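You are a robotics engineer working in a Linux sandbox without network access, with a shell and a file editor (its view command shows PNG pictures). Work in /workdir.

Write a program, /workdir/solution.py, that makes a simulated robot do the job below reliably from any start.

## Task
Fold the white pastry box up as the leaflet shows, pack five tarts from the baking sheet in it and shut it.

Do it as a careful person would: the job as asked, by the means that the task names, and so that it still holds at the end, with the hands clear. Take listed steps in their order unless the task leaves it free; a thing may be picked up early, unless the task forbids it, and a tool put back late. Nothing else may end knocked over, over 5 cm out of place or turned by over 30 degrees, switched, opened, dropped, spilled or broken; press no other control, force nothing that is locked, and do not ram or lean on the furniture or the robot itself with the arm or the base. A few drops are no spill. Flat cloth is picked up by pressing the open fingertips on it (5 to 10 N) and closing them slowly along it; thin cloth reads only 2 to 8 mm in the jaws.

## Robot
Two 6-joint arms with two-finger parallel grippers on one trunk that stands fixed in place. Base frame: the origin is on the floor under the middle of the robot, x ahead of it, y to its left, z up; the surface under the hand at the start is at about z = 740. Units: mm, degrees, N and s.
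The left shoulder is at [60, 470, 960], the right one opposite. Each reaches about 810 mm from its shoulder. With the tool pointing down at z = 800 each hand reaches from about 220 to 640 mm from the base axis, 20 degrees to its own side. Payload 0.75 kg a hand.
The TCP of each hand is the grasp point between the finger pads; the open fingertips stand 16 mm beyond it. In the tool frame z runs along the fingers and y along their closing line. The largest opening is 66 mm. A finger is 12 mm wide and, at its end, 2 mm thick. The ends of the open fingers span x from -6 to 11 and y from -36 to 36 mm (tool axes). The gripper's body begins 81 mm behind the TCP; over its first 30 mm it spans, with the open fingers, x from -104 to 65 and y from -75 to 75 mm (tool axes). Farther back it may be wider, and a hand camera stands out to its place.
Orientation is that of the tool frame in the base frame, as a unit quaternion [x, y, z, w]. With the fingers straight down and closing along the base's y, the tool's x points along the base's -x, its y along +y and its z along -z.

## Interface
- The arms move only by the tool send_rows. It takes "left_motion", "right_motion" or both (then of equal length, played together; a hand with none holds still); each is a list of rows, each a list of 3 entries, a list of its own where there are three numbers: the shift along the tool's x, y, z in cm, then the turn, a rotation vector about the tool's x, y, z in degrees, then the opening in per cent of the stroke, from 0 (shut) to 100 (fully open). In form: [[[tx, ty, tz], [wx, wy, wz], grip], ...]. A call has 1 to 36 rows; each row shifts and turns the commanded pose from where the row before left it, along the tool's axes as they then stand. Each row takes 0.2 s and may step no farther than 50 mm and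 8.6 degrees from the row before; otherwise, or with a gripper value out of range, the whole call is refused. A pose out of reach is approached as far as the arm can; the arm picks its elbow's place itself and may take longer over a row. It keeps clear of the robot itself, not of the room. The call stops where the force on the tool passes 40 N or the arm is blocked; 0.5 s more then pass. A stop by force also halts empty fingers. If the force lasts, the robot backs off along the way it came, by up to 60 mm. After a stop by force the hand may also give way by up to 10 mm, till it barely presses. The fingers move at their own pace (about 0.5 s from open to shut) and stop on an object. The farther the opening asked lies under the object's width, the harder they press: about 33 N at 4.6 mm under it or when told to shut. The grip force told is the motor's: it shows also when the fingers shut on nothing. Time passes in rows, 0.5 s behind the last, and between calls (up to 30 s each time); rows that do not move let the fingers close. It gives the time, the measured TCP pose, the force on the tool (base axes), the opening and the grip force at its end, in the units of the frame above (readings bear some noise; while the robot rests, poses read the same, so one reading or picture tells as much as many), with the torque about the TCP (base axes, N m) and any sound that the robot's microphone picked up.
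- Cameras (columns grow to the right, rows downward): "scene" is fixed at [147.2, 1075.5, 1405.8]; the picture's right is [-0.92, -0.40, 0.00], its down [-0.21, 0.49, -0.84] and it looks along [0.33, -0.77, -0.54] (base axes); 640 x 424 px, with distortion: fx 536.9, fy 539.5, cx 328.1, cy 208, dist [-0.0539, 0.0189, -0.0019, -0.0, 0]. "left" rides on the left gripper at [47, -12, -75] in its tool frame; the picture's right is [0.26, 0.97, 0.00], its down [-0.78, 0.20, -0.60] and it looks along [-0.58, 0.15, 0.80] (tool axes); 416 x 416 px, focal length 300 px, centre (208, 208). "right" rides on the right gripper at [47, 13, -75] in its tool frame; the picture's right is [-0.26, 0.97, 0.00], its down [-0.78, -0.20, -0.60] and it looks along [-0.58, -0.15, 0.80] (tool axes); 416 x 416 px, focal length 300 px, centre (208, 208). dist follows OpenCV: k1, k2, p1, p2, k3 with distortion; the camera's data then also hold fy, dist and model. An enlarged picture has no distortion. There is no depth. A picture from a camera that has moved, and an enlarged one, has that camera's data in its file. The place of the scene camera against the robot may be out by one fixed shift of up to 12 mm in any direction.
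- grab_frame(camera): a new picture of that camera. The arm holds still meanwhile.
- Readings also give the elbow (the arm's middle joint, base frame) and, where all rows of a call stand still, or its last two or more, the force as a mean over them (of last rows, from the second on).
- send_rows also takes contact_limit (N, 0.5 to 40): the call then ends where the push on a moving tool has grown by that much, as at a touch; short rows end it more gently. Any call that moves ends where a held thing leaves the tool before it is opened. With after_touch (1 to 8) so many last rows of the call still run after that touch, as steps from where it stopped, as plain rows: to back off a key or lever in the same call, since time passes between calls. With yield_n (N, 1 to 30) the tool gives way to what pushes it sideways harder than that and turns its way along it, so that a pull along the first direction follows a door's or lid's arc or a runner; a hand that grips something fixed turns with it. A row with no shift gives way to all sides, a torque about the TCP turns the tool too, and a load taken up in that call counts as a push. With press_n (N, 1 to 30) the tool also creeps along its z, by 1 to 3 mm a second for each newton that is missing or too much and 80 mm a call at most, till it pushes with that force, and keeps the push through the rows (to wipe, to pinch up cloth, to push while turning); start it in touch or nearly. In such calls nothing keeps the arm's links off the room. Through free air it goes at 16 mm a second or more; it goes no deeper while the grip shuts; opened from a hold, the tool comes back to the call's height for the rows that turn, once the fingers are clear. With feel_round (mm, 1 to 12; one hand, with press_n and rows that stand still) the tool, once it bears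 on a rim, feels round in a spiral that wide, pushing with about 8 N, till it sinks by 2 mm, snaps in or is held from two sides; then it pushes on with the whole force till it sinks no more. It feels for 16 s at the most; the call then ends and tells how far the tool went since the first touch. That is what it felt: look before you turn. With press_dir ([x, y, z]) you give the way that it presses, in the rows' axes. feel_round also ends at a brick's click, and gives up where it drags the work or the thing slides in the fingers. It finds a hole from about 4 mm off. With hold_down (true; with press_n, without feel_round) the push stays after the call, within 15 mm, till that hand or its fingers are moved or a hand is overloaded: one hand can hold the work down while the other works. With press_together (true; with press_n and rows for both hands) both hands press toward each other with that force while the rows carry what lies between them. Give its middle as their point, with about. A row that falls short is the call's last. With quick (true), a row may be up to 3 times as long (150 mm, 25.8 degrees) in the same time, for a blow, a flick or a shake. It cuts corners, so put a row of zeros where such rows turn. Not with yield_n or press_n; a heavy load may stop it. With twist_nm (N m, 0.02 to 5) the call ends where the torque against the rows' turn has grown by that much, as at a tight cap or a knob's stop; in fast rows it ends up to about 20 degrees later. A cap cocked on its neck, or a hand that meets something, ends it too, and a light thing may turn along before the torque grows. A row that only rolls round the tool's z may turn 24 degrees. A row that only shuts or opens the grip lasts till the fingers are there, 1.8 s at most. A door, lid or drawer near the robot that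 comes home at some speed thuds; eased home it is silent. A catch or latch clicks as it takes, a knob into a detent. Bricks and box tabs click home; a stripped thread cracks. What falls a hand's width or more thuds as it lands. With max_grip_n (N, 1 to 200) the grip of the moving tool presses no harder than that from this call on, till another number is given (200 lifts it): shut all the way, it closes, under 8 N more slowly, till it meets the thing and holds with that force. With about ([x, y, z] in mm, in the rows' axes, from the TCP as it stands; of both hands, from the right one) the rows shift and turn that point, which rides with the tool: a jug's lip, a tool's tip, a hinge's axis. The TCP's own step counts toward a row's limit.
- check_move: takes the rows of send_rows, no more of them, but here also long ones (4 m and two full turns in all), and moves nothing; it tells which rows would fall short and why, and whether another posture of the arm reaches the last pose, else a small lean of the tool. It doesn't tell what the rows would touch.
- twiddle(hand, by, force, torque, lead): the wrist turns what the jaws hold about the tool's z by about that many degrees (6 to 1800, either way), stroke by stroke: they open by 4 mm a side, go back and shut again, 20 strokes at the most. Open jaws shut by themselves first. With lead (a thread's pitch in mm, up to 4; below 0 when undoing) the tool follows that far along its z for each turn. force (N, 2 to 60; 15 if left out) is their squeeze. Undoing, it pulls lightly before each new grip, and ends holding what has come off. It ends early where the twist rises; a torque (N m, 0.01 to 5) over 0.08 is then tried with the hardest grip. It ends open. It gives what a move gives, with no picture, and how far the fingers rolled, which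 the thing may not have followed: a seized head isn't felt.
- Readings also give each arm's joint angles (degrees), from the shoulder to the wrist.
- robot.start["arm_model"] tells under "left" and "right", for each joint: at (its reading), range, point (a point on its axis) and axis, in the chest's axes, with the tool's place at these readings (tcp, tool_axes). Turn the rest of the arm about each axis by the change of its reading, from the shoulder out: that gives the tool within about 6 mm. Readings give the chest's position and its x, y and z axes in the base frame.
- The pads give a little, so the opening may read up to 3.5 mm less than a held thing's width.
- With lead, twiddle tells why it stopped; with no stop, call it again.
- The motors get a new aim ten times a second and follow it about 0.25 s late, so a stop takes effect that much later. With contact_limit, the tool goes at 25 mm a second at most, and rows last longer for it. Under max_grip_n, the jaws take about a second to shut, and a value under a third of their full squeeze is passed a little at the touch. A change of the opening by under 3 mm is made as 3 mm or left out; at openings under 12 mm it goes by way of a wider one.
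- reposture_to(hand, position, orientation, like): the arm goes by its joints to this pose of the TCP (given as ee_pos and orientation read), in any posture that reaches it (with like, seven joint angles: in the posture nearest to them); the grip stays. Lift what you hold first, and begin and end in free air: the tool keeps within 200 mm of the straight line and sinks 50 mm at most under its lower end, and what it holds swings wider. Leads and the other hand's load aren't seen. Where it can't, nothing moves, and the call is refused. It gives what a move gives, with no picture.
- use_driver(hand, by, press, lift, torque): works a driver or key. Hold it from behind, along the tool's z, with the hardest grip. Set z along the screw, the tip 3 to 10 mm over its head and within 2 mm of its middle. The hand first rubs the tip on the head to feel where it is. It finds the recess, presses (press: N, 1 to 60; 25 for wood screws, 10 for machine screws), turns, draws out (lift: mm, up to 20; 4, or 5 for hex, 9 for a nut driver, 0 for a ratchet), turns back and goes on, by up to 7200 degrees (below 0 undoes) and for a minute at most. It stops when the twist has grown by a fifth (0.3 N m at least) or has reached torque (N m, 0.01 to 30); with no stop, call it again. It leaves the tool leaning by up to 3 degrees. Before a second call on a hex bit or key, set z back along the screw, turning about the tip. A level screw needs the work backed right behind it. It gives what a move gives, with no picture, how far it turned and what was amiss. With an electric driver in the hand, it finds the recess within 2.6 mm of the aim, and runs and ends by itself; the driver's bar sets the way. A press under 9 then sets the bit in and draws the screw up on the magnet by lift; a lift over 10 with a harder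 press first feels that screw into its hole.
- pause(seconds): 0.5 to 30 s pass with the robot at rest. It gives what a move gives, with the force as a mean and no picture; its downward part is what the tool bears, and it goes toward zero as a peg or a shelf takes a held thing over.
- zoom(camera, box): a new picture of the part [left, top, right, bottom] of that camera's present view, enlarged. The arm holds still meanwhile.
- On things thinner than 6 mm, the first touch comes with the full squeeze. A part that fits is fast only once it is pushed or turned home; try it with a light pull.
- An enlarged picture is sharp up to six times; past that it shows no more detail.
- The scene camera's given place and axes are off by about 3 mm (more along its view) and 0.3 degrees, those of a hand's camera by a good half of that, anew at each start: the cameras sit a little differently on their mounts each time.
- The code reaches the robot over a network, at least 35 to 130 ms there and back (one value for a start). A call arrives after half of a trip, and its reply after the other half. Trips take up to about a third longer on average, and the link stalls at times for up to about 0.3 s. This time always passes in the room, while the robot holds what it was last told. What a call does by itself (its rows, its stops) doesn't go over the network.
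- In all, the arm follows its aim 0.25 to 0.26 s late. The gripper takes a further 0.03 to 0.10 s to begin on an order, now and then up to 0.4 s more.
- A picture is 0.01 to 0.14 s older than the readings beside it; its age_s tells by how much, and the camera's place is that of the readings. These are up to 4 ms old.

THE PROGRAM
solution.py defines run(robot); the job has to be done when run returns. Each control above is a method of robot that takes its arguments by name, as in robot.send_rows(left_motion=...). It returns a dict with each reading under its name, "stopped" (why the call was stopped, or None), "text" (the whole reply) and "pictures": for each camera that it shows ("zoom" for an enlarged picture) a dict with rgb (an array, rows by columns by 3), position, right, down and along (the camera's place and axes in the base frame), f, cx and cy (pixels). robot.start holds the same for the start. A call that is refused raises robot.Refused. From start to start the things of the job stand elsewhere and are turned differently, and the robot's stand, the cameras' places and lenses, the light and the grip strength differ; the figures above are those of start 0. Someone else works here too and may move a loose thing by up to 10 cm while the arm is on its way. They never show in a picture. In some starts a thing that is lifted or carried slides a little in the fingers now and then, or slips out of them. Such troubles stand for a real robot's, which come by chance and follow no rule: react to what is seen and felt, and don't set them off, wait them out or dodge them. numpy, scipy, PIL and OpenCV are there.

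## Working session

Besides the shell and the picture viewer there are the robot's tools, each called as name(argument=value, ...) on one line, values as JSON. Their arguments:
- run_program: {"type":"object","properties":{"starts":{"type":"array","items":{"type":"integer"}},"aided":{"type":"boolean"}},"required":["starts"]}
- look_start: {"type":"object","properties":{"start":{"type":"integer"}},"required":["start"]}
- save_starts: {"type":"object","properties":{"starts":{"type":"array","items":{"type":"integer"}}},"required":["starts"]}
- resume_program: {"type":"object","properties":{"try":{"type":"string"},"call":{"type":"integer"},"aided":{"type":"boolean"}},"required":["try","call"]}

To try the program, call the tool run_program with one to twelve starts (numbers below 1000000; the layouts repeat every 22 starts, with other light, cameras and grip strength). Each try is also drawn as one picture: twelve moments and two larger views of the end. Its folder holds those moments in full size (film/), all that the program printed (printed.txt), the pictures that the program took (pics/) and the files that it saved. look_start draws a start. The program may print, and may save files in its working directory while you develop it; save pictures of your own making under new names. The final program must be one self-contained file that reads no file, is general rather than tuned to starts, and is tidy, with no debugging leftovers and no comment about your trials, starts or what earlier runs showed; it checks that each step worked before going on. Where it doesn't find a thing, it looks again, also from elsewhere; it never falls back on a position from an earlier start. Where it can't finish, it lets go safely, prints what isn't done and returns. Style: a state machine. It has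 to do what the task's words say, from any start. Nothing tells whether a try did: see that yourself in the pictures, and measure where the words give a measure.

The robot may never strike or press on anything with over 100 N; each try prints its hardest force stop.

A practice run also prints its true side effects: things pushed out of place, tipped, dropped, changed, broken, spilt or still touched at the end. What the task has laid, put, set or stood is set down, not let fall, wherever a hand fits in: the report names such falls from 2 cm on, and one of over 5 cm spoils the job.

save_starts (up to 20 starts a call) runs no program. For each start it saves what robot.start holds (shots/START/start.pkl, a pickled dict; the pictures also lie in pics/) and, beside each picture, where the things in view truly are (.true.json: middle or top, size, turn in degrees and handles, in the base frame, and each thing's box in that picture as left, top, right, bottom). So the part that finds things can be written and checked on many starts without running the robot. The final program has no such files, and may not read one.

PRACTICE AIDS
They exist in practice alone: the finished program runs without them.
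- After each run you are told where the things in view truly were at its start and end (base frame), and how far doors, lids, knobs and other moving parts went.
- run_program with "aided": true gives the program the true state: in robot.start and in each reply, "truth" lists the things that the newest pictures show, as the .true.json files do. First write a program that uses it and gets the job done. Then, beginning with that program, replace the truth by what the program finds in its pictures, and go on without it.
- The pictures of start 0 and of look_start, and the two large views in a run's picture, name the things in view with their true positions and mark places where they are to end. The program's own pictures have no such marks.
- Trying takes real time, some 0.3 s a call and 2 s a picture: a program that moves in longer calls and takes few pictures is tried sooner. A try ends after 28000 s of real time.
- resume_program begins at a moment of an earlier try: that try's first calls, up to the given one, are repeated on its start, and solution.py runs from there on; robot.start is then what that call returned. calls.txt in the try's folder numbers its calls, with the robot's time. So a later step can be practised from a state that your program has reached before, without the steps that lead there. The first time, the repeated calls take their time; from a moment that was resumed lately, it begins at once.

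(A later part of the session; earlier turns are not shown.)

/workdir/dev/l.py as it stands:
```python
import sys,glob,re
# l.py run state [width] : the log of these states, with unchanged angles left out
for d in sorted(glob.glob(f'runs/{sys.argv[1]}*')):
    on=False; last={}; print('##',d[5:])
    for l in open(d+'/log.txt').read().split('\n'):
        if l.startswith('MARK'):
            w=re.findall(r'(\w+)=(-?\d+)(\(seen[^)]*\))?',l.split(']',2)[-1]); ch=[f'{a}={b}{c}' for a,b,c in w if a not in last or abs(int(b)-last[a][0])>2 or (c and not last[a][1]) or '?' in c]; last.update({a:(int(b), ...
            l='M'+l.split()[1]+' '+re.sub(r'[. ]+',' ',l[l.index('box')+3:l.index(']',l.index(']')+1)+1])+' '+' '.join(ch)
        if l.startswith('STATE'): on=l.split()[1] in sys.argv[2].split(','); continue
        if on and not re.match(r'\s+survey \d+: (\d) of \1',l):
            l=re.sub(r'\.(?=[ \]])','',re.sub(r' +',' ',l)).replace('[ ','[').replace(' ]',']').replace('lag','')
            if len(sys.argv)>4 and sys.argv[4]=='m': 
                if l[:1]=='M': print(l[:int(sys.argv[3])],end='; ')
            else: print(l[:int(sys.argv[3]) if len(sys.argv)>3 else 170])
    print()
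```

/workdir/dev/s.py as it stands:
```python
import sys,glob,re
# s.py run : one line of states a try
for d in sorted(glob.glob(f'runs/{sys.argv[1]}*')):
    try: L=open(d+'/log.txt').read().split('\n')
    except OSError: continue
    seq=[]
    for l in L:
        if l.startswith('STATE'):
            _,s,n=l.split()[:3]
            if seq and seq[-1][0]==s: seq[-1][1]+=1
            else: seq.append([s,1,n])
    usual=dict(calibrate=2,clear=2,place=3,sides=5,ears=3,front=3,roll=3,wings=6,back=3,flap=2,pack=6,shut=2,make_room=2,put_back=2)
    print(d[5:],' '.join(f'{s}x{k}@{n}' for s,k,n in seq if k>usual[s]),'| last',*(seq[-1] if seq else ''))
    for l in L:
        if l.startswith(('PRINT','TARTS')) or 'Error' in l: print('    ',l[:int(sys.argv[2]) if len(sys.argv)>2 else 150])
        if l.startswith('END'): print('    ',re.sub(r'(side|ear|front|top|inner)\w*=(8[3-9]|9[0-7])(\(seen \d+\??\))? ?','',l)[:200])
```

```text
truly, at the start (base frame, mm): white pastry box middle [293.0, 112.0, 741.0], turned -72.0 degrees; tart middle [303.0, -139.0, 753.0], turned -168.0 degrees; white pastry box inside top [295.0, 113.0, 743.0], turned -72.0 degrees; tart middle [435.0, -199.0, 753.0], turned 72.0 degrees; tart middle [345.0, -207.0, 753.0], turned 112.0 degrees; tart middle [392.0, -131.0, 753.0], turned 152.0 degrees; tart middle [388.0, -275.0, 753.0], turned 32.0 degrees; white pastry box back wall middle [385.0, 142.0, 741.0], turned to -0.0 degrees (shut 90.0, open 0.0); white pastry box right side middle [330.0, -4.0, 741.0], turned to 0.0 degrees (shut 90.0, open 0.0); white pastry box right back ear middle [422.0, 26.0, 741.0], turned to 0.0 degrees (shut 90.0, open 0.0); baking sheet middle [379.0, -186.0, 744.0], turned 32.0 degrees; white pastry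 box front wall middle [201.0, 82.0, 741.0], turned to -0.0 degrees (shut 90.0, open 0.0); white pastry box lid middle [472.0, 170.0, 741.0], turned to -0.0 degrees (shut 90.0, open 0.0); white pastry box left side middle [256.0, 228.0, 741.0], turned to 0.0 degrees (shut 90.0, open 0.0); white pastry box left back ear middle [347.0, 257.0, 741.0], turned to 0.0 degrees (shut 90.0, open 0.0); white pastry box right front ear middle [236.0, -34.0, 741.0], turned to -0.0 degrees (shut 90.0, open 0.0)
truly, at the end (base frame, mm): white pastry box middle [375.0, 64.0, 741.0], turned -1.0 degrees; white pastry box left back ear middle [303.0, 137.0, 764.0], turned to 89.4 degrees (shut 90.0, open 0.0); baking sheet middle [380.0, -189.0, 744.0], turned 32.0 degrees; white pastry box back wall middle [377.0, 139.0, 764.0], turned to 87.0 degrees (shut 90.0, open 0.0); white pastry box left lid wing middle [281.0, 70.0, 772.0], turned to 90.2 degrees (shut 90.0, open 0.0); white pastry box lid middle [375.0, 72.0, 789.0], turned to 91.0 degrees (shut 90.0, open 0.0); white pastry box left side middle [276.0, 66.0, 764.0], turned to 90.1 degrees (shut 90.0, open 0.0); white pastry box wall top middle [374.0, -7.0, 787.0], turned to 88.7 degrees (shut 90.0, open 0.0); white pastry box right lid wing middle [470.0, 66.0, 772.0], turned to 89.2 degrees (shut 90.0, open 0.0); white pastry box left front ear middle [303.0, -5.0, 764.0], turned to 89.6 degrees (shut 90.0, open 0.0); white pastry box front wall middle [374.0, -10.0, 764.0], turned to 89.3 degrees (shut 90.0, open 0.0); white pastry box lid flap middle [374.0, 2.0, 773.0], turned to 88.1 degrees (shut 90.0, open 0.0); white pastry box right side middle [474.0, 62.0, 764.0], turned to 90.0 degrees (shut 90.0, open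 0.0); white pastry box inner wall middle [374.0, -3.0, 765.0], turned to 90.4 degrees (shut 90.0, open 0.0); leaflet middle [630.0, 522.0, 873.0], turned -88.0 degrees
truly, parts that move: white pastry box back wall turns from 90 (shut) to 0 (open) degrees: -0 at the start, -0.7 to 90.6 on the way, 87 at the end; white pastry box right side turns from 90 (shut) to 0 (open) degrees: 0 at the start, 0 to 158 on the way, 90 at the end; white pastry box right back ear turns from 90 (shut) to 0 (open) degrees: 0 at the start, -69.1 to 150.7 on the way, 89.4 at the end; white pastry box front wall turns from 90 (shut) to 0 (open) degrees: -0 at the start, -0 to 90.6 on the way, 89.3 at the end; white pastry box lid turns from 90 (shut) to 0 (open) degrees: -0 at the start, -0.1 to 91.1 on the way, 91 at the end; white pastry box left side turns from 90 (shut) to 0 (open) degrees: 0 at the start, 0 to 156.8 on the way, 90.1 at the end; white pastry box left back ear turns from 90 (shut) to 0 (open) degrees: 0 at the start, -65.2 to 148.7 on the way, 89.4 at the end; white pastry box right front ear turns from 90 (shut) to 0 (open) degrees: -0 at the start, -69.2 to 149.2 on the way, 89.6 at the end
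[ WARN:0@64.824] global loadsave.cpp:1063 imwrite_ Unsupported depth image for selected encoder is fallbacked to CV_8U.

start 37: the program ran to its end; ended at 1071 s after 679 calls; force stops 0; side effects: none; picture: runs/067_start37/film.png
truly, at the start (base frame, mm): white pastry box middle [337.0, 277.0, 741.0], turned -87.0 degrees; tart middle [497.0, -5.0, 753.0], turned 136.0 degrees; white pastry box inside top [339.0, 277.0, 743.0], turned -87.0 degrees; tart middle [357.0, -37.0, 753.0], turned -104.0 degrees; tart middle [387.0, -121.0, 753.0], turned -64.0 degrees; tart middle [412.0, 21.0, 753.0], turned 176.0 degrees; tart middle [442.0, -63.0, 753.0], turned -144.0 degrees; white pastry box back wall middle [434.0, 283.0, 741.0], turned to -0.0 degrees (shut 90.0, open 0.0); white pastry box right back ear middle [441.0, 162.0, 741.0], turned to 0.0 degrees (shut 90.0, open 0.0); white pastry box lid middle [525.0, 288.0, 741.0], turned to 0.0 degrees (shut 90.0, open 0.0); white pastry box right side middle [345.0, 156.0, 741.0], turned to 0.0 degrees (shut 90.0, open 0.0); white pastry box right lid wing middle [535.0, 177.0, 741.0], turned to 0.0 degrees (shut 90.0, open 0.0); white pastry box left back ear middle [426.0, 404.0, 741.0], turned to 0.0 degrees (shut 90.0, open 0.0); white pastry box left side middle [330.0, 399.0, 741.0], turned to 0.0 degrees (shut 90.0, open 0.0); white pastry box front wall middle [241.0, 272.0, 741.0], turned to -0.0 degrees (shut 90.0, open 0.0); white pastry box left lid wing middle [522.0, 400.0, 741.0], turned to 0.0 degrees (shut 90.0, open 0.0)
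truly, at the end (base frame, mm): white pastry box middle [373.0, 216.0, 741.0], turned 0.0 degrees; white pastry box lid middle [373.0, 224.0, 788.0], turned to 91.3 degrees (shut 90.0, open 0.0); white pastry box left lid wing middle [278.0, 220.0, 771.0], turned to 90.3 degrees (shut 90.0, open 0.0); white pastry box left back ear middle [299.0, 287.0, 764.0], turned to 89.3 degrees (shut 90.0, open 0.0); white pastry box left side middle [273.0, 216.0, 764.0], turned to 89.7 degrees (shut 90.0, open 0.0); white pastry box back wall middle [372.0, 292.0, 764.0], turned to 87.0 degrees (shut 90.0, open 0.0); white pastry box wall top middle [373.0, 145.0, 787.0], turned to 88.4 degrees (shut 90.0, open 0.0); white pastry box left front ear middle [302.0, 145.0, 764.0], turned to 89.6 degrees (shut 90.0, open 0.0); white pastry box lid flap middle [373.0, 154.0, 772.0], turned to 87.8 degrees (shut 90.0, open 0.0); white pastry box inner wall middle [373.0, 149.0, 765.0], turned to 90.7 degrees (shut 90.0, open 0.0); white pastry box front wall middle [373.0, 142.0, 764.0], turned to 89.3 degrees (shut 90.0, open 0.0); white pastry box right lid wing middle [467.0, 220.0, 771.0], turned to 90.7 degrees (shut 90.0, open 0.0); white pastry box right side middle [472.0, 216.0, 764.0], turned to 90.0 degrees (shut 90.0, open 0.0); baking sheet middle [414.0, -34.0, 744.0], turned 136.0 degrees
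truly, parts that move: white pastry box back wall turns from 90 (shut) to 0 (open) degrees: -0 at the start, -0.6 to 90.6 on the way, 87 at the end; white pastry box right back ear turns from 90 (shut) to 0 (open) degrees: 0 at the start, -68.5 to 151.2 on the way, 89.4 at the end; white pastry box lid turns from 90 (shut) to 0 (open) degrees: 0 at the start, -0.1 to 91.4 on the way, 91.3 at the end; white pastry box right side turns from 90 (shut) to 0 (open) degrees: 0 at the start, 0 to 157.8 on the way, 90 at the end; white pastry box right lid wing turns from 90 (shut) to 0 (open) degrees: 0 at the start, 0 to 94.8 on the way, 90.7 at the end; white pastry box left back ear turns from 90 (shut) to 0 (open) degrees: 0 at the start, -46.6 to 151.6 on the way, 89.3 at the end; white pastry box left side turns from 90 (shut) to 0 (open) degrees: 0 at the start, 0 to 151.4 on the way, 89.7 at the end; white pastry box front wall turns from 90 (shut) to 0 (open) degrees: -0 at the start, -0 to 90.6 on the way, 89.3 at the end
[ WARN:0@66.394] global loadsave.cpp:1063 imwrite_ Unsupported depth image for selected encoder is fallbacked to CV_8U.

start 40: the program ran to its end; ended at 1107 s after 712 calls; force stops 0; side effects: none; picture: runs/067_start40/film.png
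truly, at the start (base frame, mm): white pastry box middle [320.0, 159.0, 741.0], turned -69.0 degrees; tart middle [328.0, -102.0, 753.0], turned -123.0 degrees; white pastry box inside top [322.0, 159.0, 743.0], turned -69.0 degrees; tart middle [329.0, -191.0, 753.0], turned -83.0 degrees; tart middle [400.0, -66.0, 753.0], turned 157.0 degrees; tart middle [400.0, -155.0, 753.0], turned -163.0 degrees; tart middle [472.0, -119.0, 753.0], turned 117.0 degrees; baking sheet middle [382.0, -120.0, 744.0], turned 117.0 degrees; white pastry box right side middle [363.0, 45.0, 741.0], turned to 0.0 degrees (shut 90.0, open 0.0); white pastry box front wall middle [230.0, 124.0, 741.0], turned to -0.0 degrees (shut 90.0, open 0.0); white pastry box back wall middle [410.0, 193.0, 741.0], turned to -0.0 degrees (shut 90.0, open 0.0); white pastry box right back ear middle [453.0, 80.0, 741.0], turned to 0.0 degrees (shut 90.0, open 0.0); white pastry box right front ear middle [271.0, 10.0, 741.0], turned to -0.0 degrees (shut 90.0, open 0.0); white pastry box left side middle [276.0, 273.0, 741.0], turned to 0.0 degrees (shut 90.0, open 0.0); white pastry box lid middle [496.0, 226.0, 741.0], turned to 0.0 degrees (shut 90.0, open 0.0); white pastry box left back ear middle [366.0, 307.0, 741.0], turned to 0.0 degrees (shut 90.0, open 0.0)
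truly, at the end (base frame, mm): white pastry box middle [376.0, 109.0, 741.0], turned -1.0 degrees; white pastry box left back ear middle [303.0, 181.0, 764.0], turned to 89.4 degrees (shut 90.0, open 0.0); white pastry box back wall middle [377.0, 184.0, 764.0], turned to 87.1 degrees (shut 90.0, open 0.0); white pastry box lid middle [376.0, 116.0, 787.0], turned to 92.6 degrees (shut 90.0, open 0.0); white pastry box left lid wing middle [281.0, 115.0, 770.0], turned to 90.0 degrees (shut 90.0, open 0.0); white pastry box left side middle [277.0, 111.0, 764.0], turned to 89.8 degrees (shut 90.0, open 0.0); baking sheet middle [389.0, -122.0, 744.0], turned 116.0 degrees; white pastry box wall top middle [375.0, 38.0, 787.0], turned to 88.0 degrees (shut 90.0, open 0.0); white pastry box right lid wing middle [470.0, 112.0, 770.0], turned to 90.3 degrees (shut 90.0, open 0.0); white pastry box lid flap middle [375.0, 46.0, 769.0], turned to 86.9 degrees (shut 90.0, open 0.0); white pastry box right side middle [475.0, 108.0, 764.0], turned to 89.7 degrees (shut 90.0, open 0.0); white pastry box inner wall middle [375.0, 42.0, 765.0], turned to 91.1 degrees (shut 90.0, open 0.0); white pastry box front wall middle [375.0, 35.0, 764.0], turned to 89.3 degrees (shut 90.0, open 0.0); leaflet middle [505.0, 615.0, 873.0], turned -91.0 degrees
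truly, parts that move: white pastry box right side turns from 90 (shut) to 0 (open) degrees: 0 at the start, 0 to 154.1 on the way, 89.7 at the end; white pastry box front wall turns from 90 (shut) to 0 (open) degrees: -0 at the start, -0 to 90.6 on the way, 89.3 at the end; white pastry box back wall turns from 90 (shut) to 0 (open) degrees: -0 at the start, -0.9 to 90.6 on the way, 87.1 at the end; white pastry box right back ear turns from 90 (shut) to 0 (open) degrees: 0 at the start, -56.4 to 152.2 on the way, 89.4 at the end; white pastry box right front ear turns from 90 (shut) to 0 (open) degrees: -0 at the start, -56.4 to 152.3 on the way, 89.6 at the end; white pastry box left side turns from 90 (shut) to 0 (open) degrees: 0 at the start, 0 to 153.6 on the way, 89.8 at the end; white pastry box lid turns from 90 (shut) to 0 (open) degrees: 0 at the start, -0.2 to 92.6 on the way, 92.6 at the end; white pastry box left back ear turns from 90 (shut) to 0 (open) degrees: 0 at the start, -54.7 to 151.9 on the way, 89.4 at the end
[ WARN:0@65.624] global loadsave.cpp:1063 imwrite_ Unsupported depth image for selected encoder is fallbacked to CV_8U.

start 41: the program ran to its end; ended at 1089 s after 690 calls; force stops 0; side effects: none; picture: runs/067_start41/film.png
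truly, at the start (base frame, mm): white pastry box middle [396.0, 314.0, 741.0], turned -95.0 degrees; tart middle [437.0, -59.0, 753.0], turned 85.0 degrees; white pastry box inside top [398.0, 314.0, 743.0], turned -95.0 degrees; tart middle [445.0, -139.0, 753.0], turned 5.0 degrees; tart middle [513.0, -12.0, 753.0], turned 125.0 degrees; tart middle [430.0, 20.0, 753.0], turned 165.0 degrees; tart middle [520.0, -92.0, 753.0], turned 45.0 degrees; white pastry box right front ear middle [286.0, 202.0, 741.0], turned to -0.0 degrees (shut 90.0, open 0.0); white pastry box right side middle [385.0, 193.0, 741.0], turned to 0.0 degrees (shut 90.0, open 0.0); white pastry box front wall middle [300.0, 323.0, 741.0], turned to -0.0 degrees (shut 90.0, open 0.0); white pastry box wall top middle [274.0, 325.0, 741.0], turned to -0.0 degrees (shut 90.0, open 0.0); white pastry box inner wall middle [249.0, 328.0, 741.0], turned to 0.0 degrees (shut 90.0, open 0.0); white pastry box right back ear middle [481.0, 184.0, 741.0], turned to 0.0 degrees (shut 90.0, open 0.0); white pastry box back wall middle [493.0, 305.0, 741.0], turned to -0.0 degrees (shut 90.0, open 0.0); white pastry box left front ear middle [309.0, 444.0, 741.0], turned to -0.0 degrees (shut 90.0, open 0.0); white pastry box left side middle [408.0, 435.0, 741.0], turned to 0.0 degrees (shut 90.0, open 0.0)
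truly, at the end (base frame, mm): white pastry box middle [381.0, 175.0, 741.0], turned -1.0 degrees; white pastry box left back ear middle [308.0, 247.0, 764.0], turned to 89.4 degrees (shut 90.0, open 0.0); white pastry box lid middle [381.0, 183.0, 787.0], turned to 92.1 degrees (shut 90.0, open 0.0); white pastry box left lid wing middle [286.0, 180.0, 770.0], turned to 89.6 degrees (shut 90.0, open 0.0); white pastry box back wall middle [382.0, 251.0, 764.0], turned to 87.1 degrees (shut 90.0, open 0.0); white pastry box left side middle [282.0, 176.0, 764.0], turned to 90.5 degrees (shut 90.0, open 0.0); white pastry box wall top middle [380.0, 104.0, 787.0], turned to 89.3 degrees (shut 90.0, open 0.0); white pastry box lid flap middle [380.0, 113.0, 770.0], turned to 87.2 degrees (shut 90.0, open 0.0); white pastry box inner wall middle [380.0, 108.0, 765.0], turned to 89.8 degrees (shut 90.0, open 0.0); white pastry box front wall middle [380.0, 101.0, 764.0], turned to 89.3 degrees (shut 90.0, open 0.0); white pastry box right lid wing middle [476.0, 179.0, 770.0], turned to 89.3 degrees (shut 90.0, open 0.0); white pastry box right side middle [480.0, 174.0, 764.0], turned to 89.9 degrees (shut 90.0, open 0.0); baking sheet middle [478.0, -54.0, 744.0], turned 4.0 degrees
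truly, parts that move: white pastry box right front ear turns from 90 (shut) to 0 (open) degrees: -0 at the start, -62.7 to 151.1 on the way, 89.6 at the end; white pastry box right side turns from 90 (shut) to 0 (open) degrees: 0 at the start, 0 to 156 on the way, 89.9 at the end; white pastry box front wall turns from 90 (shut) to 0 (open) degrees: -0 at the start, -0 to 90.6 on the way, 89.3 at the end; white pastry box wall top turns from 90 (shut) to 0 (open) degrees: -0 at the start, -0 to 98.7 on the way, 89.3 at the end; white pastry box inner wall turns from 90 (shut) to 0 (open) degrees: 0 at the start, 0 to 109.2 on the way, 89.8 at the end; white pastry box right back ear turns from 90 (shut) to 0 (open) degrees: 0 at the start, -62.7 to 149.5 on the way, 89.4 at the end; white pastry box back wall turns from 90 (shut) to 0 (open) degrees: -0 at the start, -0.7 to 90.6 on the way, 87.1 at the end; white pastry box left front ear turns from 90 (shut) to 0 (open) degrees: -0 at the start, -59.4 to 152.6 on the way, 89.6 at the end
[ WARN:0@68.526] global loadsave.cpp:1063 imwrite_ Unsupported depth image for selected encoder is fallbacked to CV_8U.
```

```bash
cd /workdir && ls && wc -l src/* && cat dev/b.sh && python dev/s.py 067 130 | awk '!s[$0]++' | head -80
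```

```text
__pycache__
dev
pics
runs
shots
solution.py
src
src_063
src_065
start0
  247 src/a_geometry.py
  422 src/b_vision.py
  205 src/c_rig.py
  463 src/d_hands.py
  134 src/e_tarts.py
  280 src/f_job.py
 1751 total
#!/bin/bash
cd /workdir; cat src/[a-f]_* dev/h.py $(for f in "$@"; do echo dev/$f.py; done) > solution.py; python -m py_compile solution.py
067_start22 placex4@46 | last put_back 2 669
     TARTS [(-22, -19, 11), (-22, 43, 11), (32, 56, 11), (19, -58, 11), (37, -1, 11)]
     END 1059.2 box[379.  87.  89.][377,91,89] back=87 lid=92 flap=88(seen 49) wingL=90 wingR=90 sheet[364.0, -129.0],-108.0
067_start23 rollx6@228 | last roll 6 228
     PRINT While pushing the tabs home: a move was stopped: stopped in row 1 (left hand): the held thing left the tool; the commanded p
     PRINT While rolling the inner wall into its slots: the tabs did not click
     PRINT While rolling the inner wall into its slots: a move was stopped: stopped in row 4 (left hand): the force on the tool passed 
     PRINT Not done: rolling the inner wall into its slots; folding the lid's wings; raising the back wall; folding the lid's flap; pac
     END 877.9 box[437.  16.   0.][435,19,0] earFL=73(seen 90) front=13(seen 70?) top=53(seen 70?) inner=48(seen 70?) sheet[458.0, -298.0],89.0
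067_start24  | last put_back 2 636
     TARTS [(-24, -19, 11), (-24, 41, 11), (29, 60, 11), (18, -54, 11), (33, 1, 11)]
     END 1015.7 box[384. 139.  88.][386,133,88] back=87 lid=92 flap=88(seen 49) wingL=90 wingR=90 sheet[439.0, -99.0],-176.0
067_start25 placex4@44 | last put_back 2 673
     TARTS [(-25, -18, 11), (-22, 43, 11), (30, 56, 11), (18, -55, 11), (35, -1, 11)]
     END 1064.1 box[379. 170.  89.][381,171,88] back=87 lid=90(seen 94) flap=89(seen 49) wingL=90 wingR=90 sheet[385.0, -70.0],15.0
067_start26 sidesx6@85 | last put_back 2 699
     TARTS [(-24, -17, 11), (-24, 43, 11), (30, 59, 11), (17, -54, 11), (34, -1, 11)]
     END 1117.6 box[376. 200.  89.][375,201,89] back=87 lid=92 flap=87(seen 47) wingL=91 wingR=90 sheet[412.0, -49.0],36.0
067_start29 placex4@43 wingsx7@308 | last put_back 2 674
     TARTS [(-23, -19, 11), (-26, 40, 11), (29, 57, 11), (18, -58, 11), (36, -3, 11)]
     END 1060.3 box[374. -32.  89.][375,-41,89] back=87(seen 97) lid=92(seen 82) flap=87(seen 48) wingL=91 wingR=90 sheet[384.0, -273.0],6.0
067_start32 sidesx6@82 | last put_back 2 675
     PRINT While raising the sides: a move was stopped: stopped in row 23 (right hand): the force on the tool passed its limit at 40 N 
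     TARTS [(-24, -18, 11), (-25, 42, 11), (32, 58, 11), (19, -54, 11), (35, -3, 11)]
     END 1055.6 box[378. 129.  88.][371,130,88] back=87 lid=94 flap=86(seen 44) wingL=90 wingR=91 sheet[565.0, -90.0],76.0
067_start33  | last put_back 2 666
     TARTS [(-23, -19, 11), (-21, 42, 11), (31, 57, 11), (18, -57, 11), (34, -2, 11)]
     END 1091.0 box[381.  71.  88.][383,63,88] back=87(seen 97) lid=91(seen 82) flap=88(seen 80) wingL=90 wingR=90 sheet[435.0, -169.0],-115.0
067_start36  | last put_back 2 640
     TARTS [(-24, -19, 11), (-23, 41, 11), (30, 55, 11), (17, -55, 11), (34, -1, 11)]
     END 1009.4 box[380.  65.  89.][375,64,89] back=87 lid=91 flap=88(seen 64) wingL=90 wingR=89 sheet[380.0, -189.0],32.0
067_start37  | last put_back 2 657
     TARTS [(-23, -19, 11), (-24, 43, 11), (32, 57, 11), (18, -58, 11), (35, -2, 11)]
     END 1070.9 box[375. 213.  90.][373,216,90] back=87 lid=91 flap=88(seen 49) wingL=90 wingR=91 sheet[414.0, -34.0],136.0
067_start40 placex4@43 | last put_back 2 692
     TARTS [(-25, -17, 11), (-27, 42, 11), (28, 58, 11), (18, -56, 11), (34, -1, 11)]
     END 1107.0 box[377. 108.  89.][376,109,89] back=87 lid=93 flap=87(seen 47) wingL=90 wingR=90 sheet[389.0, -122.0],116.0
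067_start41 shutx3@575 | last put_back 2 667
     TARTS [(-25, -17, 11), (-26, 43, 11), (29, 58, 11), (18, -54, 11), (33, -2, 11)]
     PRINT While shutting the lid: a move was stopped: stopped in row 1 (right hand): the held thing left the tool; the commanded pose 
     END 1089.3 box[380. 173.  89.][381,175,89] back=87 lid=92 flap=87(seen 17) wingL=90 wingR=89 sheet[478.0, -54.0],4.0
```

```bash
cd /workdir && python dev/l.py 067_start23 roll 170 | head -150
```

```text
## 067_start23
 >> 250 ['stopped in row 1 (left hand): the held thing left the tool; the commanded pose is now the measured one']
PRINT While pushing the tabs home: a move was stopped: stopped in row 1 (left hand): the held thing left the tool; the commanded pose is now the measured one
 >> 263 ['stopped in row 1 (left hand): the held thing left the tool; the commanded pose is now the measured one']
PRINT While pushing the tabs home: a move was stopped: stopped in row 1 (left hand): the held thing left the tool; the commanded pose is now the measured one
PRINT While rolling the inner wall into its slots: the tabs did not click
M285 [437 17 -0][436,19,0] front=45(seen 70?) top=13(seen 70?) inner=1(seen 70?)
 >> 312 ['stopped in row 4 (left hand): the force on the tool passed its limit at 44 N (the readings are from after the stop); the commanded pose is now the measured one'
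PRINT While rolling the inner wall into its slots: a move was stopped: stopped in row 4 (left hand): the force on the tool passed its limit at 44 N (the readings are from
M312 [433 9 -0][431,10,0] front=52(seen 70?) top=54(seen 70?) inner=60(seen 70?)
 >> 339 ['stopped in row 4 (left hand): the force on the tool passed its limit at 44 N (the readings are from after the stop); the commanded pose is now the measured one'
PRINT While rolling the inner wall into its slots: a move was stopped: stopped in row 4 (left hand): the force on the tool passed its limit at 44 N (the readings are from
M339 [436 4 0][433,5,1] front=45(seen 70?) top=57(seen 70?) inner=56(seen 70?)
PRINT While rolling the inner wall into its slots: the tabs did not click
M414 [437 -2 1][434,0,1] front=41(seen 70?) top=57(seen 70?) inner=58(seen 70?)
 survey 48: 0 of 3 fit
M446 [437 16 0][435,19,0] sideL=87(seen 91) sideR=88 earFL=73(seen 90) earFR=87(seen 90) front=13(seen 9) top=53(seen 70?) inner=48(seen 70?)
 >> 453 ["left hand out of reach, approached as far as the arm can: row 1 (row 1: the arm would meet the robot's body; short by 12.0 mm and 0.0 degrees)"]
PRINT While rolling the inner wall into its slots: the tabs did not click
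PRINT Not done: rolling the inner wall into its slots; folding the lid's wings; raising the back wall; folding the lid's flap; packing five tarts; shutting the lid; pushi
END 877.9 box[437 16 0][435,19,0] sideL=87(seen 91) sideR=88 earFL=73(seen 90) earFR=87(seen 90) earBL=88 earBR=88 front=13(seen 70?) top=53(seen 70?) inner=48(seen 70?) 
```

```bash
cd /workdir && cat src/a_geometry.py src/c_rig.py
```

```text
"""Fold the pastry box, pack five tarts in it and shut it.

Lengths are in mm and crease angles in degrees. The box frame lies in the middle of the floor panel:
u points to the lid, v to the left, w up.
"""
import itertools

import cv2
import numpy as np
from scipy.spatial.transform import Rotation

TABLE = 740.0
HANDS = ('left', 'right')
SIGN = {'left': 1, 'right': -1}
OTHER = {'left': 'right', 'right': 'left'}


# ---------------------------------------------------------------- geometry

def unit(degrees):
    return np.array([np.cos(np.radians(degrees)), np.sin(np.radians(degrees))])


def bearing(vector):
    return np.degrees(np.arctan2(vector[1], vector[0]))


def wrapped(degrees):
    return (degrees + 180) % 360 - 180


def rot(vector):
    return Rotation.from_rotvec(vector).as_matrix()


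def rotvec(matrix):
    return Rotation.from_matrix(matrix).as_rotvec()


def rx(degrees):
    return rot([np.radians(degrees), 0, 0])


def ry(degrees):
    return rot([0, np.radians(degrees), 0])


def rz(degrees):
    return rot([0, 0, np.radians(degrees)])


def pose(place=(0, 0, 0), turn=np.eye(3)):
    T = np.eye(4)
    T[:3, :3], T[:3, 3] = turn, place
    return T


def inv(T):
    return pose(-T[:3, :3].T @ T[:3, 3], T[:3, :3].T)


def apply(T, points):
    return np.asarray(points, float) @ T[:3, :3].T + T[:3, 3]


def from_twist(x):
    return pose(x[:3], rot(x[3:6]))


def to_twist(T):
    return np.r_[T[:3, 3], rotvec(T[:3, :3])]


def from_axes(place, x, y, z):
    return pose(place, Rotation.from_matrix(np.array([x, y, z], float).T).as_matrix())


def tool(yaw=0, lean=0, toward=0):
    """Fingers down and turned by yaw, then leaning so that they point toward the given bearing."""
    return rz(toward) @ ry(-lean) @ rz(yaw - toward) @ np.diag([-1.0, 1, -1])


def between(A, B, mm, degrees, least=1):
    """Even steps from pose A (left out) to pose B."""
    shift, turn = B[:3, 3] - A[:3, 3], rotvec(A[:3, :3].T @ B[:3, :3])
    n = int(np.ceil(max(1, least, np.linalg.norm(shift) / mm, np.degrees(np.linalg.norm(turn)) / degrees)))
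    return [pose(A[:3, 3] + shift * k / n, A[:3, :3] @ rot(turn * k / n)) for k in range(1, n + 1)]


class Kinematics:
    """One arm's joints, as its motors read them."""
    JOINTS = [0, 1, 3, 4, 5, 6]

    def __init__(self, model, chest):
        self.home = np.radians(model['at'])[self.JOINTS]
        self.limits = np.radians(model['range'])[self.JOINTS]
        self.points = np.array(model['point'])[self.JOINTS] + chest
        axes = np.array(model['axis'])[self.JOINTS]
        self.axes = axes / np.linalg.norm(axes, axis=1)[:, None]
        self.tcp = from_axes(np.array(model['tcp']) + chest, *model['tool_axes'])

    def chain(self, q):
        """The tool's pose, with each joint's place and axis."""
        T, points, axes = np.eye(4), [], []
        for point, axis, R in zip(self.points, self.axes, rot(self.axes * (q - self.home)[:, None])):
            points.append(apply(T, point))
            axes.append(T[:3, :3] @ axis)
            T = T @ pose(point - R @ point, R)
        return T @ self.tcp, np.array(points), np.array(axes)

    def forward(self, q):
        return self.chain(q)[0]

    def jacobian(self, q):
        T, points, axes = self.chain(q)
        return T, np.vstack([np.cross(axes, T[:3, 3] - points).T, axes.T])

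    def inverse(self, goal, q):
        """The joint angles nearest to q that reach the goal, and by how much they miss it."""
        weight = np.array([1, 1, 1, 200, 200, 200.0])
        for _ in range(30):
            T, J = self.jacobian(q)
            miss = np.r_[goal[:3, 3] - T[:3, 3], rotvec(goal[:3, :3] @ T[:3, :3].T)] * weight
            if np.linalg.norm(miss) < 0.03:
                break
            J = J * weight[:, None]
            step = np.linalg.solve(J.T @ J + 25 * np.eye(6), J.T @ miss)
            q = np.clip(q + step * min(1, 0.4 / np.abs(step).max()), *self.limits.T)
        return q, np.linalg.norm(miss)


# ---------------------------------------------------------------- the blank

def mirrored(outline):
    return [(u, -v) for u, v in outline[::-1]]


def whole(half):
    return half + mirrored(half)


HALF_CARD = 1.5
SIDE = [(71, 99), (71, 144), (-71, 144), (-71, 99)]
FRONT_EAR = [(-71, 102.3), (-71, 142.4), (-109.5, 142.4), (-129.3, 132.4), (-129.3, 102.3)]
BACK_EAR = [(71, 142.4), (71, 102.3), (123.5, 102.3), (123.5, 132.4), (103.5, 142.4)]
WING = [(250.2, 94.5), (236.4, 131.2), (166.7, 131.2), (152, 124), (140.5, 116.5), (132.4, 109), (127.5, 101),
        (125.7, 94.5)]
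INNER = [(-126, 96.5), (-168.8, 93.7), (-168.8, 71.5), (-171.8, 70), (-171.8, 38.7), (-168.8, 37)]
SLOT = [(-69.5, 36.3), (-69.5, 72.8), (-65, 72.8), (-65, 36.3)]
# name: the panel it hangs on, a point of its crease, the crease's axis, its outline in the flat blank
PANELS = {
    'floor': (None, (0, 0), (1, 0), whole([(74, 99), (-74, 99)])),
    'sideL': ('floor', (0, 99), (1, 0), SIDE),
    'sideR': ('floor', (0, -99), (-1, 0), mirrored(SIDE)),
    'earFL': ('sideL', (-71, 0), (0, 1), FRONT_EAR),
    'earFR': ('sideR', (-71, 0), (0, 1), mirrored(FRONT_EAR)),
    'earBL': ('sideL', (71, 0), (0, -1), BACK_EAR),
    'earBR': ('sideR', (71, 0), (0, -1), mirrored(BACK_EAR)),
    'front': ('floor', (-74, 0), (0, 1), whole([(-74, 100.5), (-119, 100.5)])),
    'top': ('front', (-119, 0), (0, 1), whole([(-119, 96.5), (-126, 96.5)])),
    'inner': ('top', (-126, 0), (0, 1), whole(INNER)),
    'back': ('floor', (74, 0), (0, -1), whole([(119.5, 99.2), (74, 99.2)])),
    'lid': ('back', (119.5, 0), (0, -1), whole([(257, 94.5), (119.5, 94.5)])),
    'flap': ('lid', (257, 0), (0, -1), whole([(294.2, 77.6), (257, 89)])),
    'wingL': ('lid', (0, 94.5), (1, 0), WING),
    'wingR': ('lid', (0, -94.5), (-1, 0), mirrored(WING)),
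}
INDEX = {name: i for i, name in enumerate(PANELS)}
PARENT = [INDEX.get(panel[0], -1) for panel in PANELS.values()]
PIVOTS = np.array([panel[1] + (0,) for panel in PANELS.values()], float)
AXES = np.array([panel[2] + (0,) for panel in PANELS.values()], float)
MASK_ORIGIN = (180, 150)


def blank_tables():
    """Which creases carry each panel, each panel's mask, and samples of all outlines.

    A sample holds its panel, its place, its tangent, its outward normal and the panel across a crease (or -1).
    """
    carried = np.zeros((len(PANELS), len(PANELS)), bool)
    masks = np.zeros((len(PANELS), 300, 480), np.uint8)
    for i, panel in enumerate(PANELS.values()):
        cv2.fillPoly(masks[i], [np.int32((np.array(panel[3]) + MASK_ORIGIN) * 16)], 1, shift=4)
        if i:
            carried[i] = carried[PARENT[i]]
            carried[i, i] = True
    samples = []
    for i, panel in enumerate(PANELS.values()):
        joined = [j for j in range(len(PANELS)) if PARENT[j] == i or PARENT[i] == j]
        for loop in [panel[3]] + ([] if i else [SLOT, mirrored(SLOT)]):
            for a, b in zip(np.array(loop, float), np.roll(loop, -1, 0)):
                length = np.linalg.norm(b - a)
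                tangent, count = (b - a) / length, int(length / 4)
                outward = np.array([tangent[1], -tangent[0]])
                for k in range(count):
                    place = a + (b - a) * (k + 0.5) / count
                    col, row = np.round(place + 1.2 * outward + MASK_ORIGIN).astype(int)
                    across = [j for j in joined if masks[j, row, col]] + [-1]
                    samples.append([i, *place, *tangent, *outward, across[0]])
    return carried, masks, np.array(samples)


CARRIED, MASKS, SAMPLES = blank_tables()


def panel_frames(angles):
    """Each panel's move from the flat blank to its folded place, in the box frame."""
    turns = rot(AXES * np.radians(angles)[:, None])
    frames = [np.eye(4)]
    for i in range(1, len(PANELS)):
        frames.append(frames[PARENT[i]] @ pose(PIVOTS[i] - turns[i] @ PIVOTS[i], turns[i]))
    return np.array(frames)


def hidden(frames, eye, points, owners):
    """Which points some panel other than their own hides from the eye."""
    result, distance = np.zeros(len(points), bool), np.linalg.norm(eye - points, axis=1)
    for i, frame in enumerate(frames):
        local, e = apply(inv(frame), points), apply(inv(frame), eye)
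        for w in (-1.2, 1.2):
            t = (w - local[:, 2]) / (e[2] - local[:, 2] + 1e-9)
            hit = local[:, :2] + t[:, None] * (e[:2] - local[:, :2]) + MASK_ORIGIN
            near = (t * distance > 2) & (t < 1) & (owners != i) & (hit > 0).all(1) & (hit < (479, 299)).all(1)
            col, row = np.round(hit[near]).astype(int).T
            result[near] |= MASKS[i, row, col] > 0
    return result


def visible_edges(angles, eye):
    """Outline samples that the eye sees: panel, place, tangent, outward normal, and whether the edge is cut."""
    frames = panel_frames(angles)
    panel, across = SAMPLES[:, 0].astype(int), SAMPLES[:, 7].astype(int)
    height = np.einsum('ki,ki->k', frames[:, :3, 2], eye - frames[:, :3, 3])
    face = np.sign(height)
    crease, bend = across >= 0, angles[np.maximum(panel, across)]
    shared = crease & (face[panel] == face[across])
    inset = shared * face[panel] * HALF_CARD * np.tan(np.radians(np.clip(bend, -90, 90)) / 2)
    flat = np.c_[SAMPLES[:, 1:3] - SAMPLES[:, 5:7] * inset[:, None], face[panel] * HALF_CARD]
    R = frames[panel, :3, :3]
    points = np.einsum('nij,nj->ni', R, flat) + frames[panel, :3, 3]
    keep = ~crease | ((np.abs(bend) > 35) & (~shared | (panel > across)))
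    keep &= np.abs(height[panel]) > 0.1 * np.linalg.norm(eye - points, axis=1)
    keep[keep] = ~hidden(frames, eye, points[keep], panel[keep])
    tangent = np.einsum('nij,nj->ni', R[:, :, :2], SAMPLES[:, 3:5])
    outward = np.einsum('nij,nj->ni', R[:, :, :2], SAMPLES[:, 5:7])
    return panel[keep], points[keep], tangent[keep], outward[keep], ~crease[keep]


# ---------------------------------------------------------------- moving and looking

FULL_GAP = 66.0
TIP_X, TIP_Z, TIP_THICKNESS = 2.0, 16.0, 2.5
TIP = np.array([TIP_X, 0, TIP_Z])
FIRM, ROW_TIME = 12.0, 0.2


class Trouble(Exception):
    """A step cannot go on as planned."""


class Arm:
    """What one arm was last told, and where its motors stand.

    The joints are soft: each lags by a sag and by a drag against its last motion, and both grow with the lever
    that the hand's weight has on it.
    """
    SAG, SAG_PER_MM = np.radians([-0.05, 0.65, -0.23, 0.05, 0, -0.1]), np.radians([0, 39, 5, 50, 41, 0]) / 1e4
    DRAG, DRAG_PER_MM = np.radians([0.13, -0.16, 0.06, 0.17, 0.17, 0.13]), np.radians([0, 22, 13, 0, 0, 0]) / 1e4
    STIFFNESS = 1000 * np.array([75, 265, 240, 60, 50, 15.0])

    def __init__(self, kinematics):
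        self.kinematics, self.q = kinematics, kinematics.home.copy()
        self.opening = self.gap = FULL_GAP
        self.restart(kinematics.tcp, False)

    def restart(self, aim, exact):
        self.aim, self.exact, self.goal, self.led = aim, exact, self.q, self.q
        self.slack, self.trim, self.wrench = np.zeros(6), np.zeros(6), np.zeros(6)

    @staticmethod
    def lever(T, J):
        return J.T @ np.r_[0, 0, 1, np.cross(-100 * T[:3, 2], (0, 0, 1))]

    def stopped(self):
        """After a stop the robot commands whatever keeps the arm where it is."""
        sag = self.SAG + self.SAG_PER_MM * self.lever(*self.kinematics.jacobian(self.q))
        self.restart(self.kinematics.forward(self.q + sag), False)

    def row_to(self, q, wrench, opening):
        """The row that brings the joints to q while the tool exerts this force and moment."""
        T, J = self.kinematics.jacobian(q)
        lever = self.lever(T, J)
        self.trim = self.trim * np.exp(-np.abs(q - self.goal).max() / 1.5)
        led = q + J.T @ wrench / self.STIFFNESS + self.trim
        if max(wrench[2], self.wrench[2]) > -FIRM:
            self.slack = np.clip(self.slack + (led - self.led) / np.radians(0.12), -1, 1)
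        drag = np.maximum(self.DRAG + self.DRAG_PER_MM * np.abs(lever), 0)
        aim = self.kinematics.forward(led + self.SAG + self.SAG_PER_MM * lever + self.slack * drag)
        step = to_twist(inv(self.aim) @ aim)
        step /= max(1, np.linalg.norm(step[:3]) / 49, np.degrees(np.linalg.norm(step[3:])) / 8.5)
        self.goal, self.led, self.aim, self.wrench, self.opening = q, led, self.aim @ from_twist(step), wrench, opening
        return [(step[:3] / 10).tolist(), np.degrees(step[3:]).tolist(), float(100 * opening / FULL_GAP)]


class Stop:
    """A point of a hand's way: the tool's pose, its opening, and the push that it exerts at a point of the tool."""

    def __init__(self, place, opening=None, push=(0, 0, 0), at=TIP, moment=(0, 0, 0)):
        self.place, self.opening = place, opening
        self.wrench = np.r_[push, np.cross(place[:3, :3] @ at, push) + moment]


class Rig:
    """The robot, moved in true poses: the belief's calibration turns them into the motors' terms."""

    def __init__(self, robot):
        self.robot, self.belief = robot, Belief(robot.start)
        self.arms = {hand: Arm(self.belief.arms[hand]) for hand in HANDS}
        self.reply, self.heard, self.scene = robot.start, '', View('scene', robot.start['pictures']['scene'])

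    def told(self, hand):
        return pose(self.reply[hand + '_ee_pos'], Rotation.from_quat(self.reply[hand + '_orientation']).as_matrix())

    def read(self, reply):
        self.reply = reply
        self.heard += ''.join(line for line in reply['text'].splitlines() if line.startswith('heard'))
        for hand, arm in self.arms.items():
            near = np.radians(reply[hand + '_joint angles'])[Kinematics.JOINTS]
            arm.q, arm.gap = arm.kinematics.inverse(self.told(hand), near)[0], reply[hand + '_finger_gap']

    def at(self, hand):
        return self.belief.tool_pose(hand, self.arms[hand].q)

    def bound_for(self, hand):
        return self.belief.tool_pose(hand, self.arms[hand].goal)

    def posture(self, hand, place):
        """The joint angles for a pose, with the wrist the usual way round."""
        here = place[:2, 3] - (60, 470 * SIGN[hand])
        for forearm, roll in ((0, 0), (0, 120), (0, -120), (70, -60), (-70, 60), (70, 90), (-70, -90)):
            q, miss = self.belief.joints_for(hand, place, np.radians([-bearing(here), 30, 90, forearm, 55, roll]))
            if miss < 2 and q[4] > 0:
                return q
        raise Trouble(f'the {hand} hand does not reach {place[:3, 3].round()}')

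    def swing(self, hand, place):
        """Let the robot find its way through free air. This also fixes the commanded pose, which rows only add to."""
        arm, q = self.arms[hand], self.posture(hand, place)
        aim = arm.kinematics.forward(q)
        self.read(self.robot.reposture_to(hand=hand, position=aim[:3, 3].tolist(),
                                          orientation=Rotation.from_matrix(aim[:3, :3]).as_quat().tolist(),
                                          like=np.insert(np.degrees(q), 2, 0).tolist()))
        arm.restart(aim, True)

    def lag(self, hand):
        return np.linalg.norm(apply(self.at(hand), TIP) - apply(self.bound_for(hand), TIP))

    def rejoin(self):
        """In free air: fix the commanded pose anew where a stop has lost track of it."""
        for hand, arm in self.arms.items():
            if not arm.exact or self.lag(hand) > 8:
                self.swing(hand, self.bound_for(hand))

    def travel(self, places, opening=None, **options):
        """Bring the hands through free air to these poses, turning all joints evenly."""
        plans = {}
        for hand, place in places.items():
            arm, end = self.arms[hand], self.posture(hand, place)
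            way = [arm.kinematics.forward(q) for q in np.linspace(arm.goal, end, 9)]
            count = 8 * max(len(between(a, b, 0.42, 0.075)) for a, b in zip(way, way[1:])) // 100 + 1
            plans[hand] = [(q, np.zeros(6), arm.opening if opening is None else opening)
                           for q in np.linspace(arm.goal, end, count + 1)[1:]]
        self.play(plans, **options)

    def plan(self, hand, stops, mm=35, degrees=7, tolerance=2):
        """Joint angles, wrench and opening for each row of the way through these stops."""
        arm = self.arms[hand]
        rows, q, place, wrench, opening = [], arm.goal, self.bound_for(hand), arm.wrench, arm.opening
        for stop in stops:
            stop = stop if isinstance(stop, Stop) else Stop(stop)
            change, widen = stop.wrench - wrench, 0 if stop.opening is None else stop.opening - opening
            steps = between(place, stop.place, mm, degrees, np.linalg.norm(change[:3]) / 3)
            for k, step in enumerate(steps, 1):
                q, miss = self.belief.joints_for(hand, step, q)
                if miss > tolerance:
                    raise Trouble(f'the {hand} hand does not reach {step[:3, 3].round()}')
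                rows.append((q, wrench + change * k / len(steps), opening + widen * k / len(steps)))
            place, wrench, opening = stop.place, stop.wrench, opening + widen
        return rows

    def play(self, plans, **options):
        """Play the hands' plans together; a shorter one waits at its end."""
        length = max(map(len, plans.values()))
        for first in range(0, length, 36):
            motions = {hand + '_motion': [self.arms[hand].row_to(*rows[min(k, len(rows) - 1)])
                                          for k in range(first, min(first + 36, length))]
                       for hand, rows in plans.items()}
            self.read(self.robot.send_rows(**motions, **options))
            if self.reply['stopped']:
                for arm in self.arms.values():
                    arm.stopped()
                raise Trouble(f"a move was stopped: {self.reply['stopped']}")

    def move(self, hand, *stops, mm=35, degrees=7, **options):
        self.play({hand: self.plan(hand, stops, mm, degrees)}, **options)

    def together(self, ways, mm=35, degrees=7, **options):
        self.play({hand: self.plan(hand, stops, mm, degrees) for hand, stops in ways.items()}, **options)

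    def settle(self, *hands, mm=1.5):
        """In free air: correct the aim till the fingertips are this near to their goal."""
        for _ in range(3):
            off = {hand: self.arms[hand] for hand in hands if self.lag(hand) > mm}
            if not off:
                return
            for arm in off.values():
                arm.trim = arm.trim + 0.7 * np.clip(arm.goal - arm.q, -0.03, 0.03)
            self.play({hand: [(arm.goal, arm.wrench, arm.opening)] for hand, arm in off.items()})

    def grip(self, hands, opening, rows=1, **options):
        self.play({hand: [(self.arms[hand].goal, self.arms[hand].wrench, opening)] * rows for hand in hands}, **options)

    def wait(self, seconds):
        self.read(self.robot.pause(seconds=seconds))

    def view(self, camera):
        view = View(camera, self.robot.grab_frame(camera=camera)['pictures'][camera], self.belief.mounts.get(camera))
        if camera not in HANDS:
            return view, None
        arm = self.arms[camera]
        return view, arm.kinematics.inverse(view.told @ inv(self.belief.mounts[camera]), arm.q)[0]

    def close_up(self, target, radius):
        """An enlarged picture from the scene camera of a ball round this point."""
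        place = apply(inv(self.belief.camera_pose(self.scene, None)), target)
        half = radius * self.scene.focal[0] / place[2] * self.scene.size / self.scene.size[0]
        middle = np.clip(self.scene.pixels(place), half, self.scene.size - half)
        reply = self.robot.zoom(camera='scene', box=np.r_[middle - half, middle + half].astype(int).tolist())
        return View('scene', reply['pictures']['zoom']), None

    def look(self, camera):
        """Take a picture and learn from it. Tells whether the box was made out."""
        return self.belief.survey([self.view(camera)]) > 0

    def viewpoint(self, hand, turn, target, distance):
        """The tool pose from which the hand's camera has the target over the fingertips, or the nearest in reach."""
        mount = self.belief.mounts[hand]
        ray = mount[:3, :3] @ np.array([0, -0.2, 1])
        place = pose(target - turn @ (mount[:3, 3] + distance * ray / np.linalg.norm(ray)), turn)
        while np.linalg.norm(apply(place, (0, 0, -200)) - (60, 470 * SIGN[hand], 960)) > 595:
            place = pose((*10 * unit(bearing((60, 470 * SIGN[hand]) - place[:2, 3])), 0)) @ place
        return place
```

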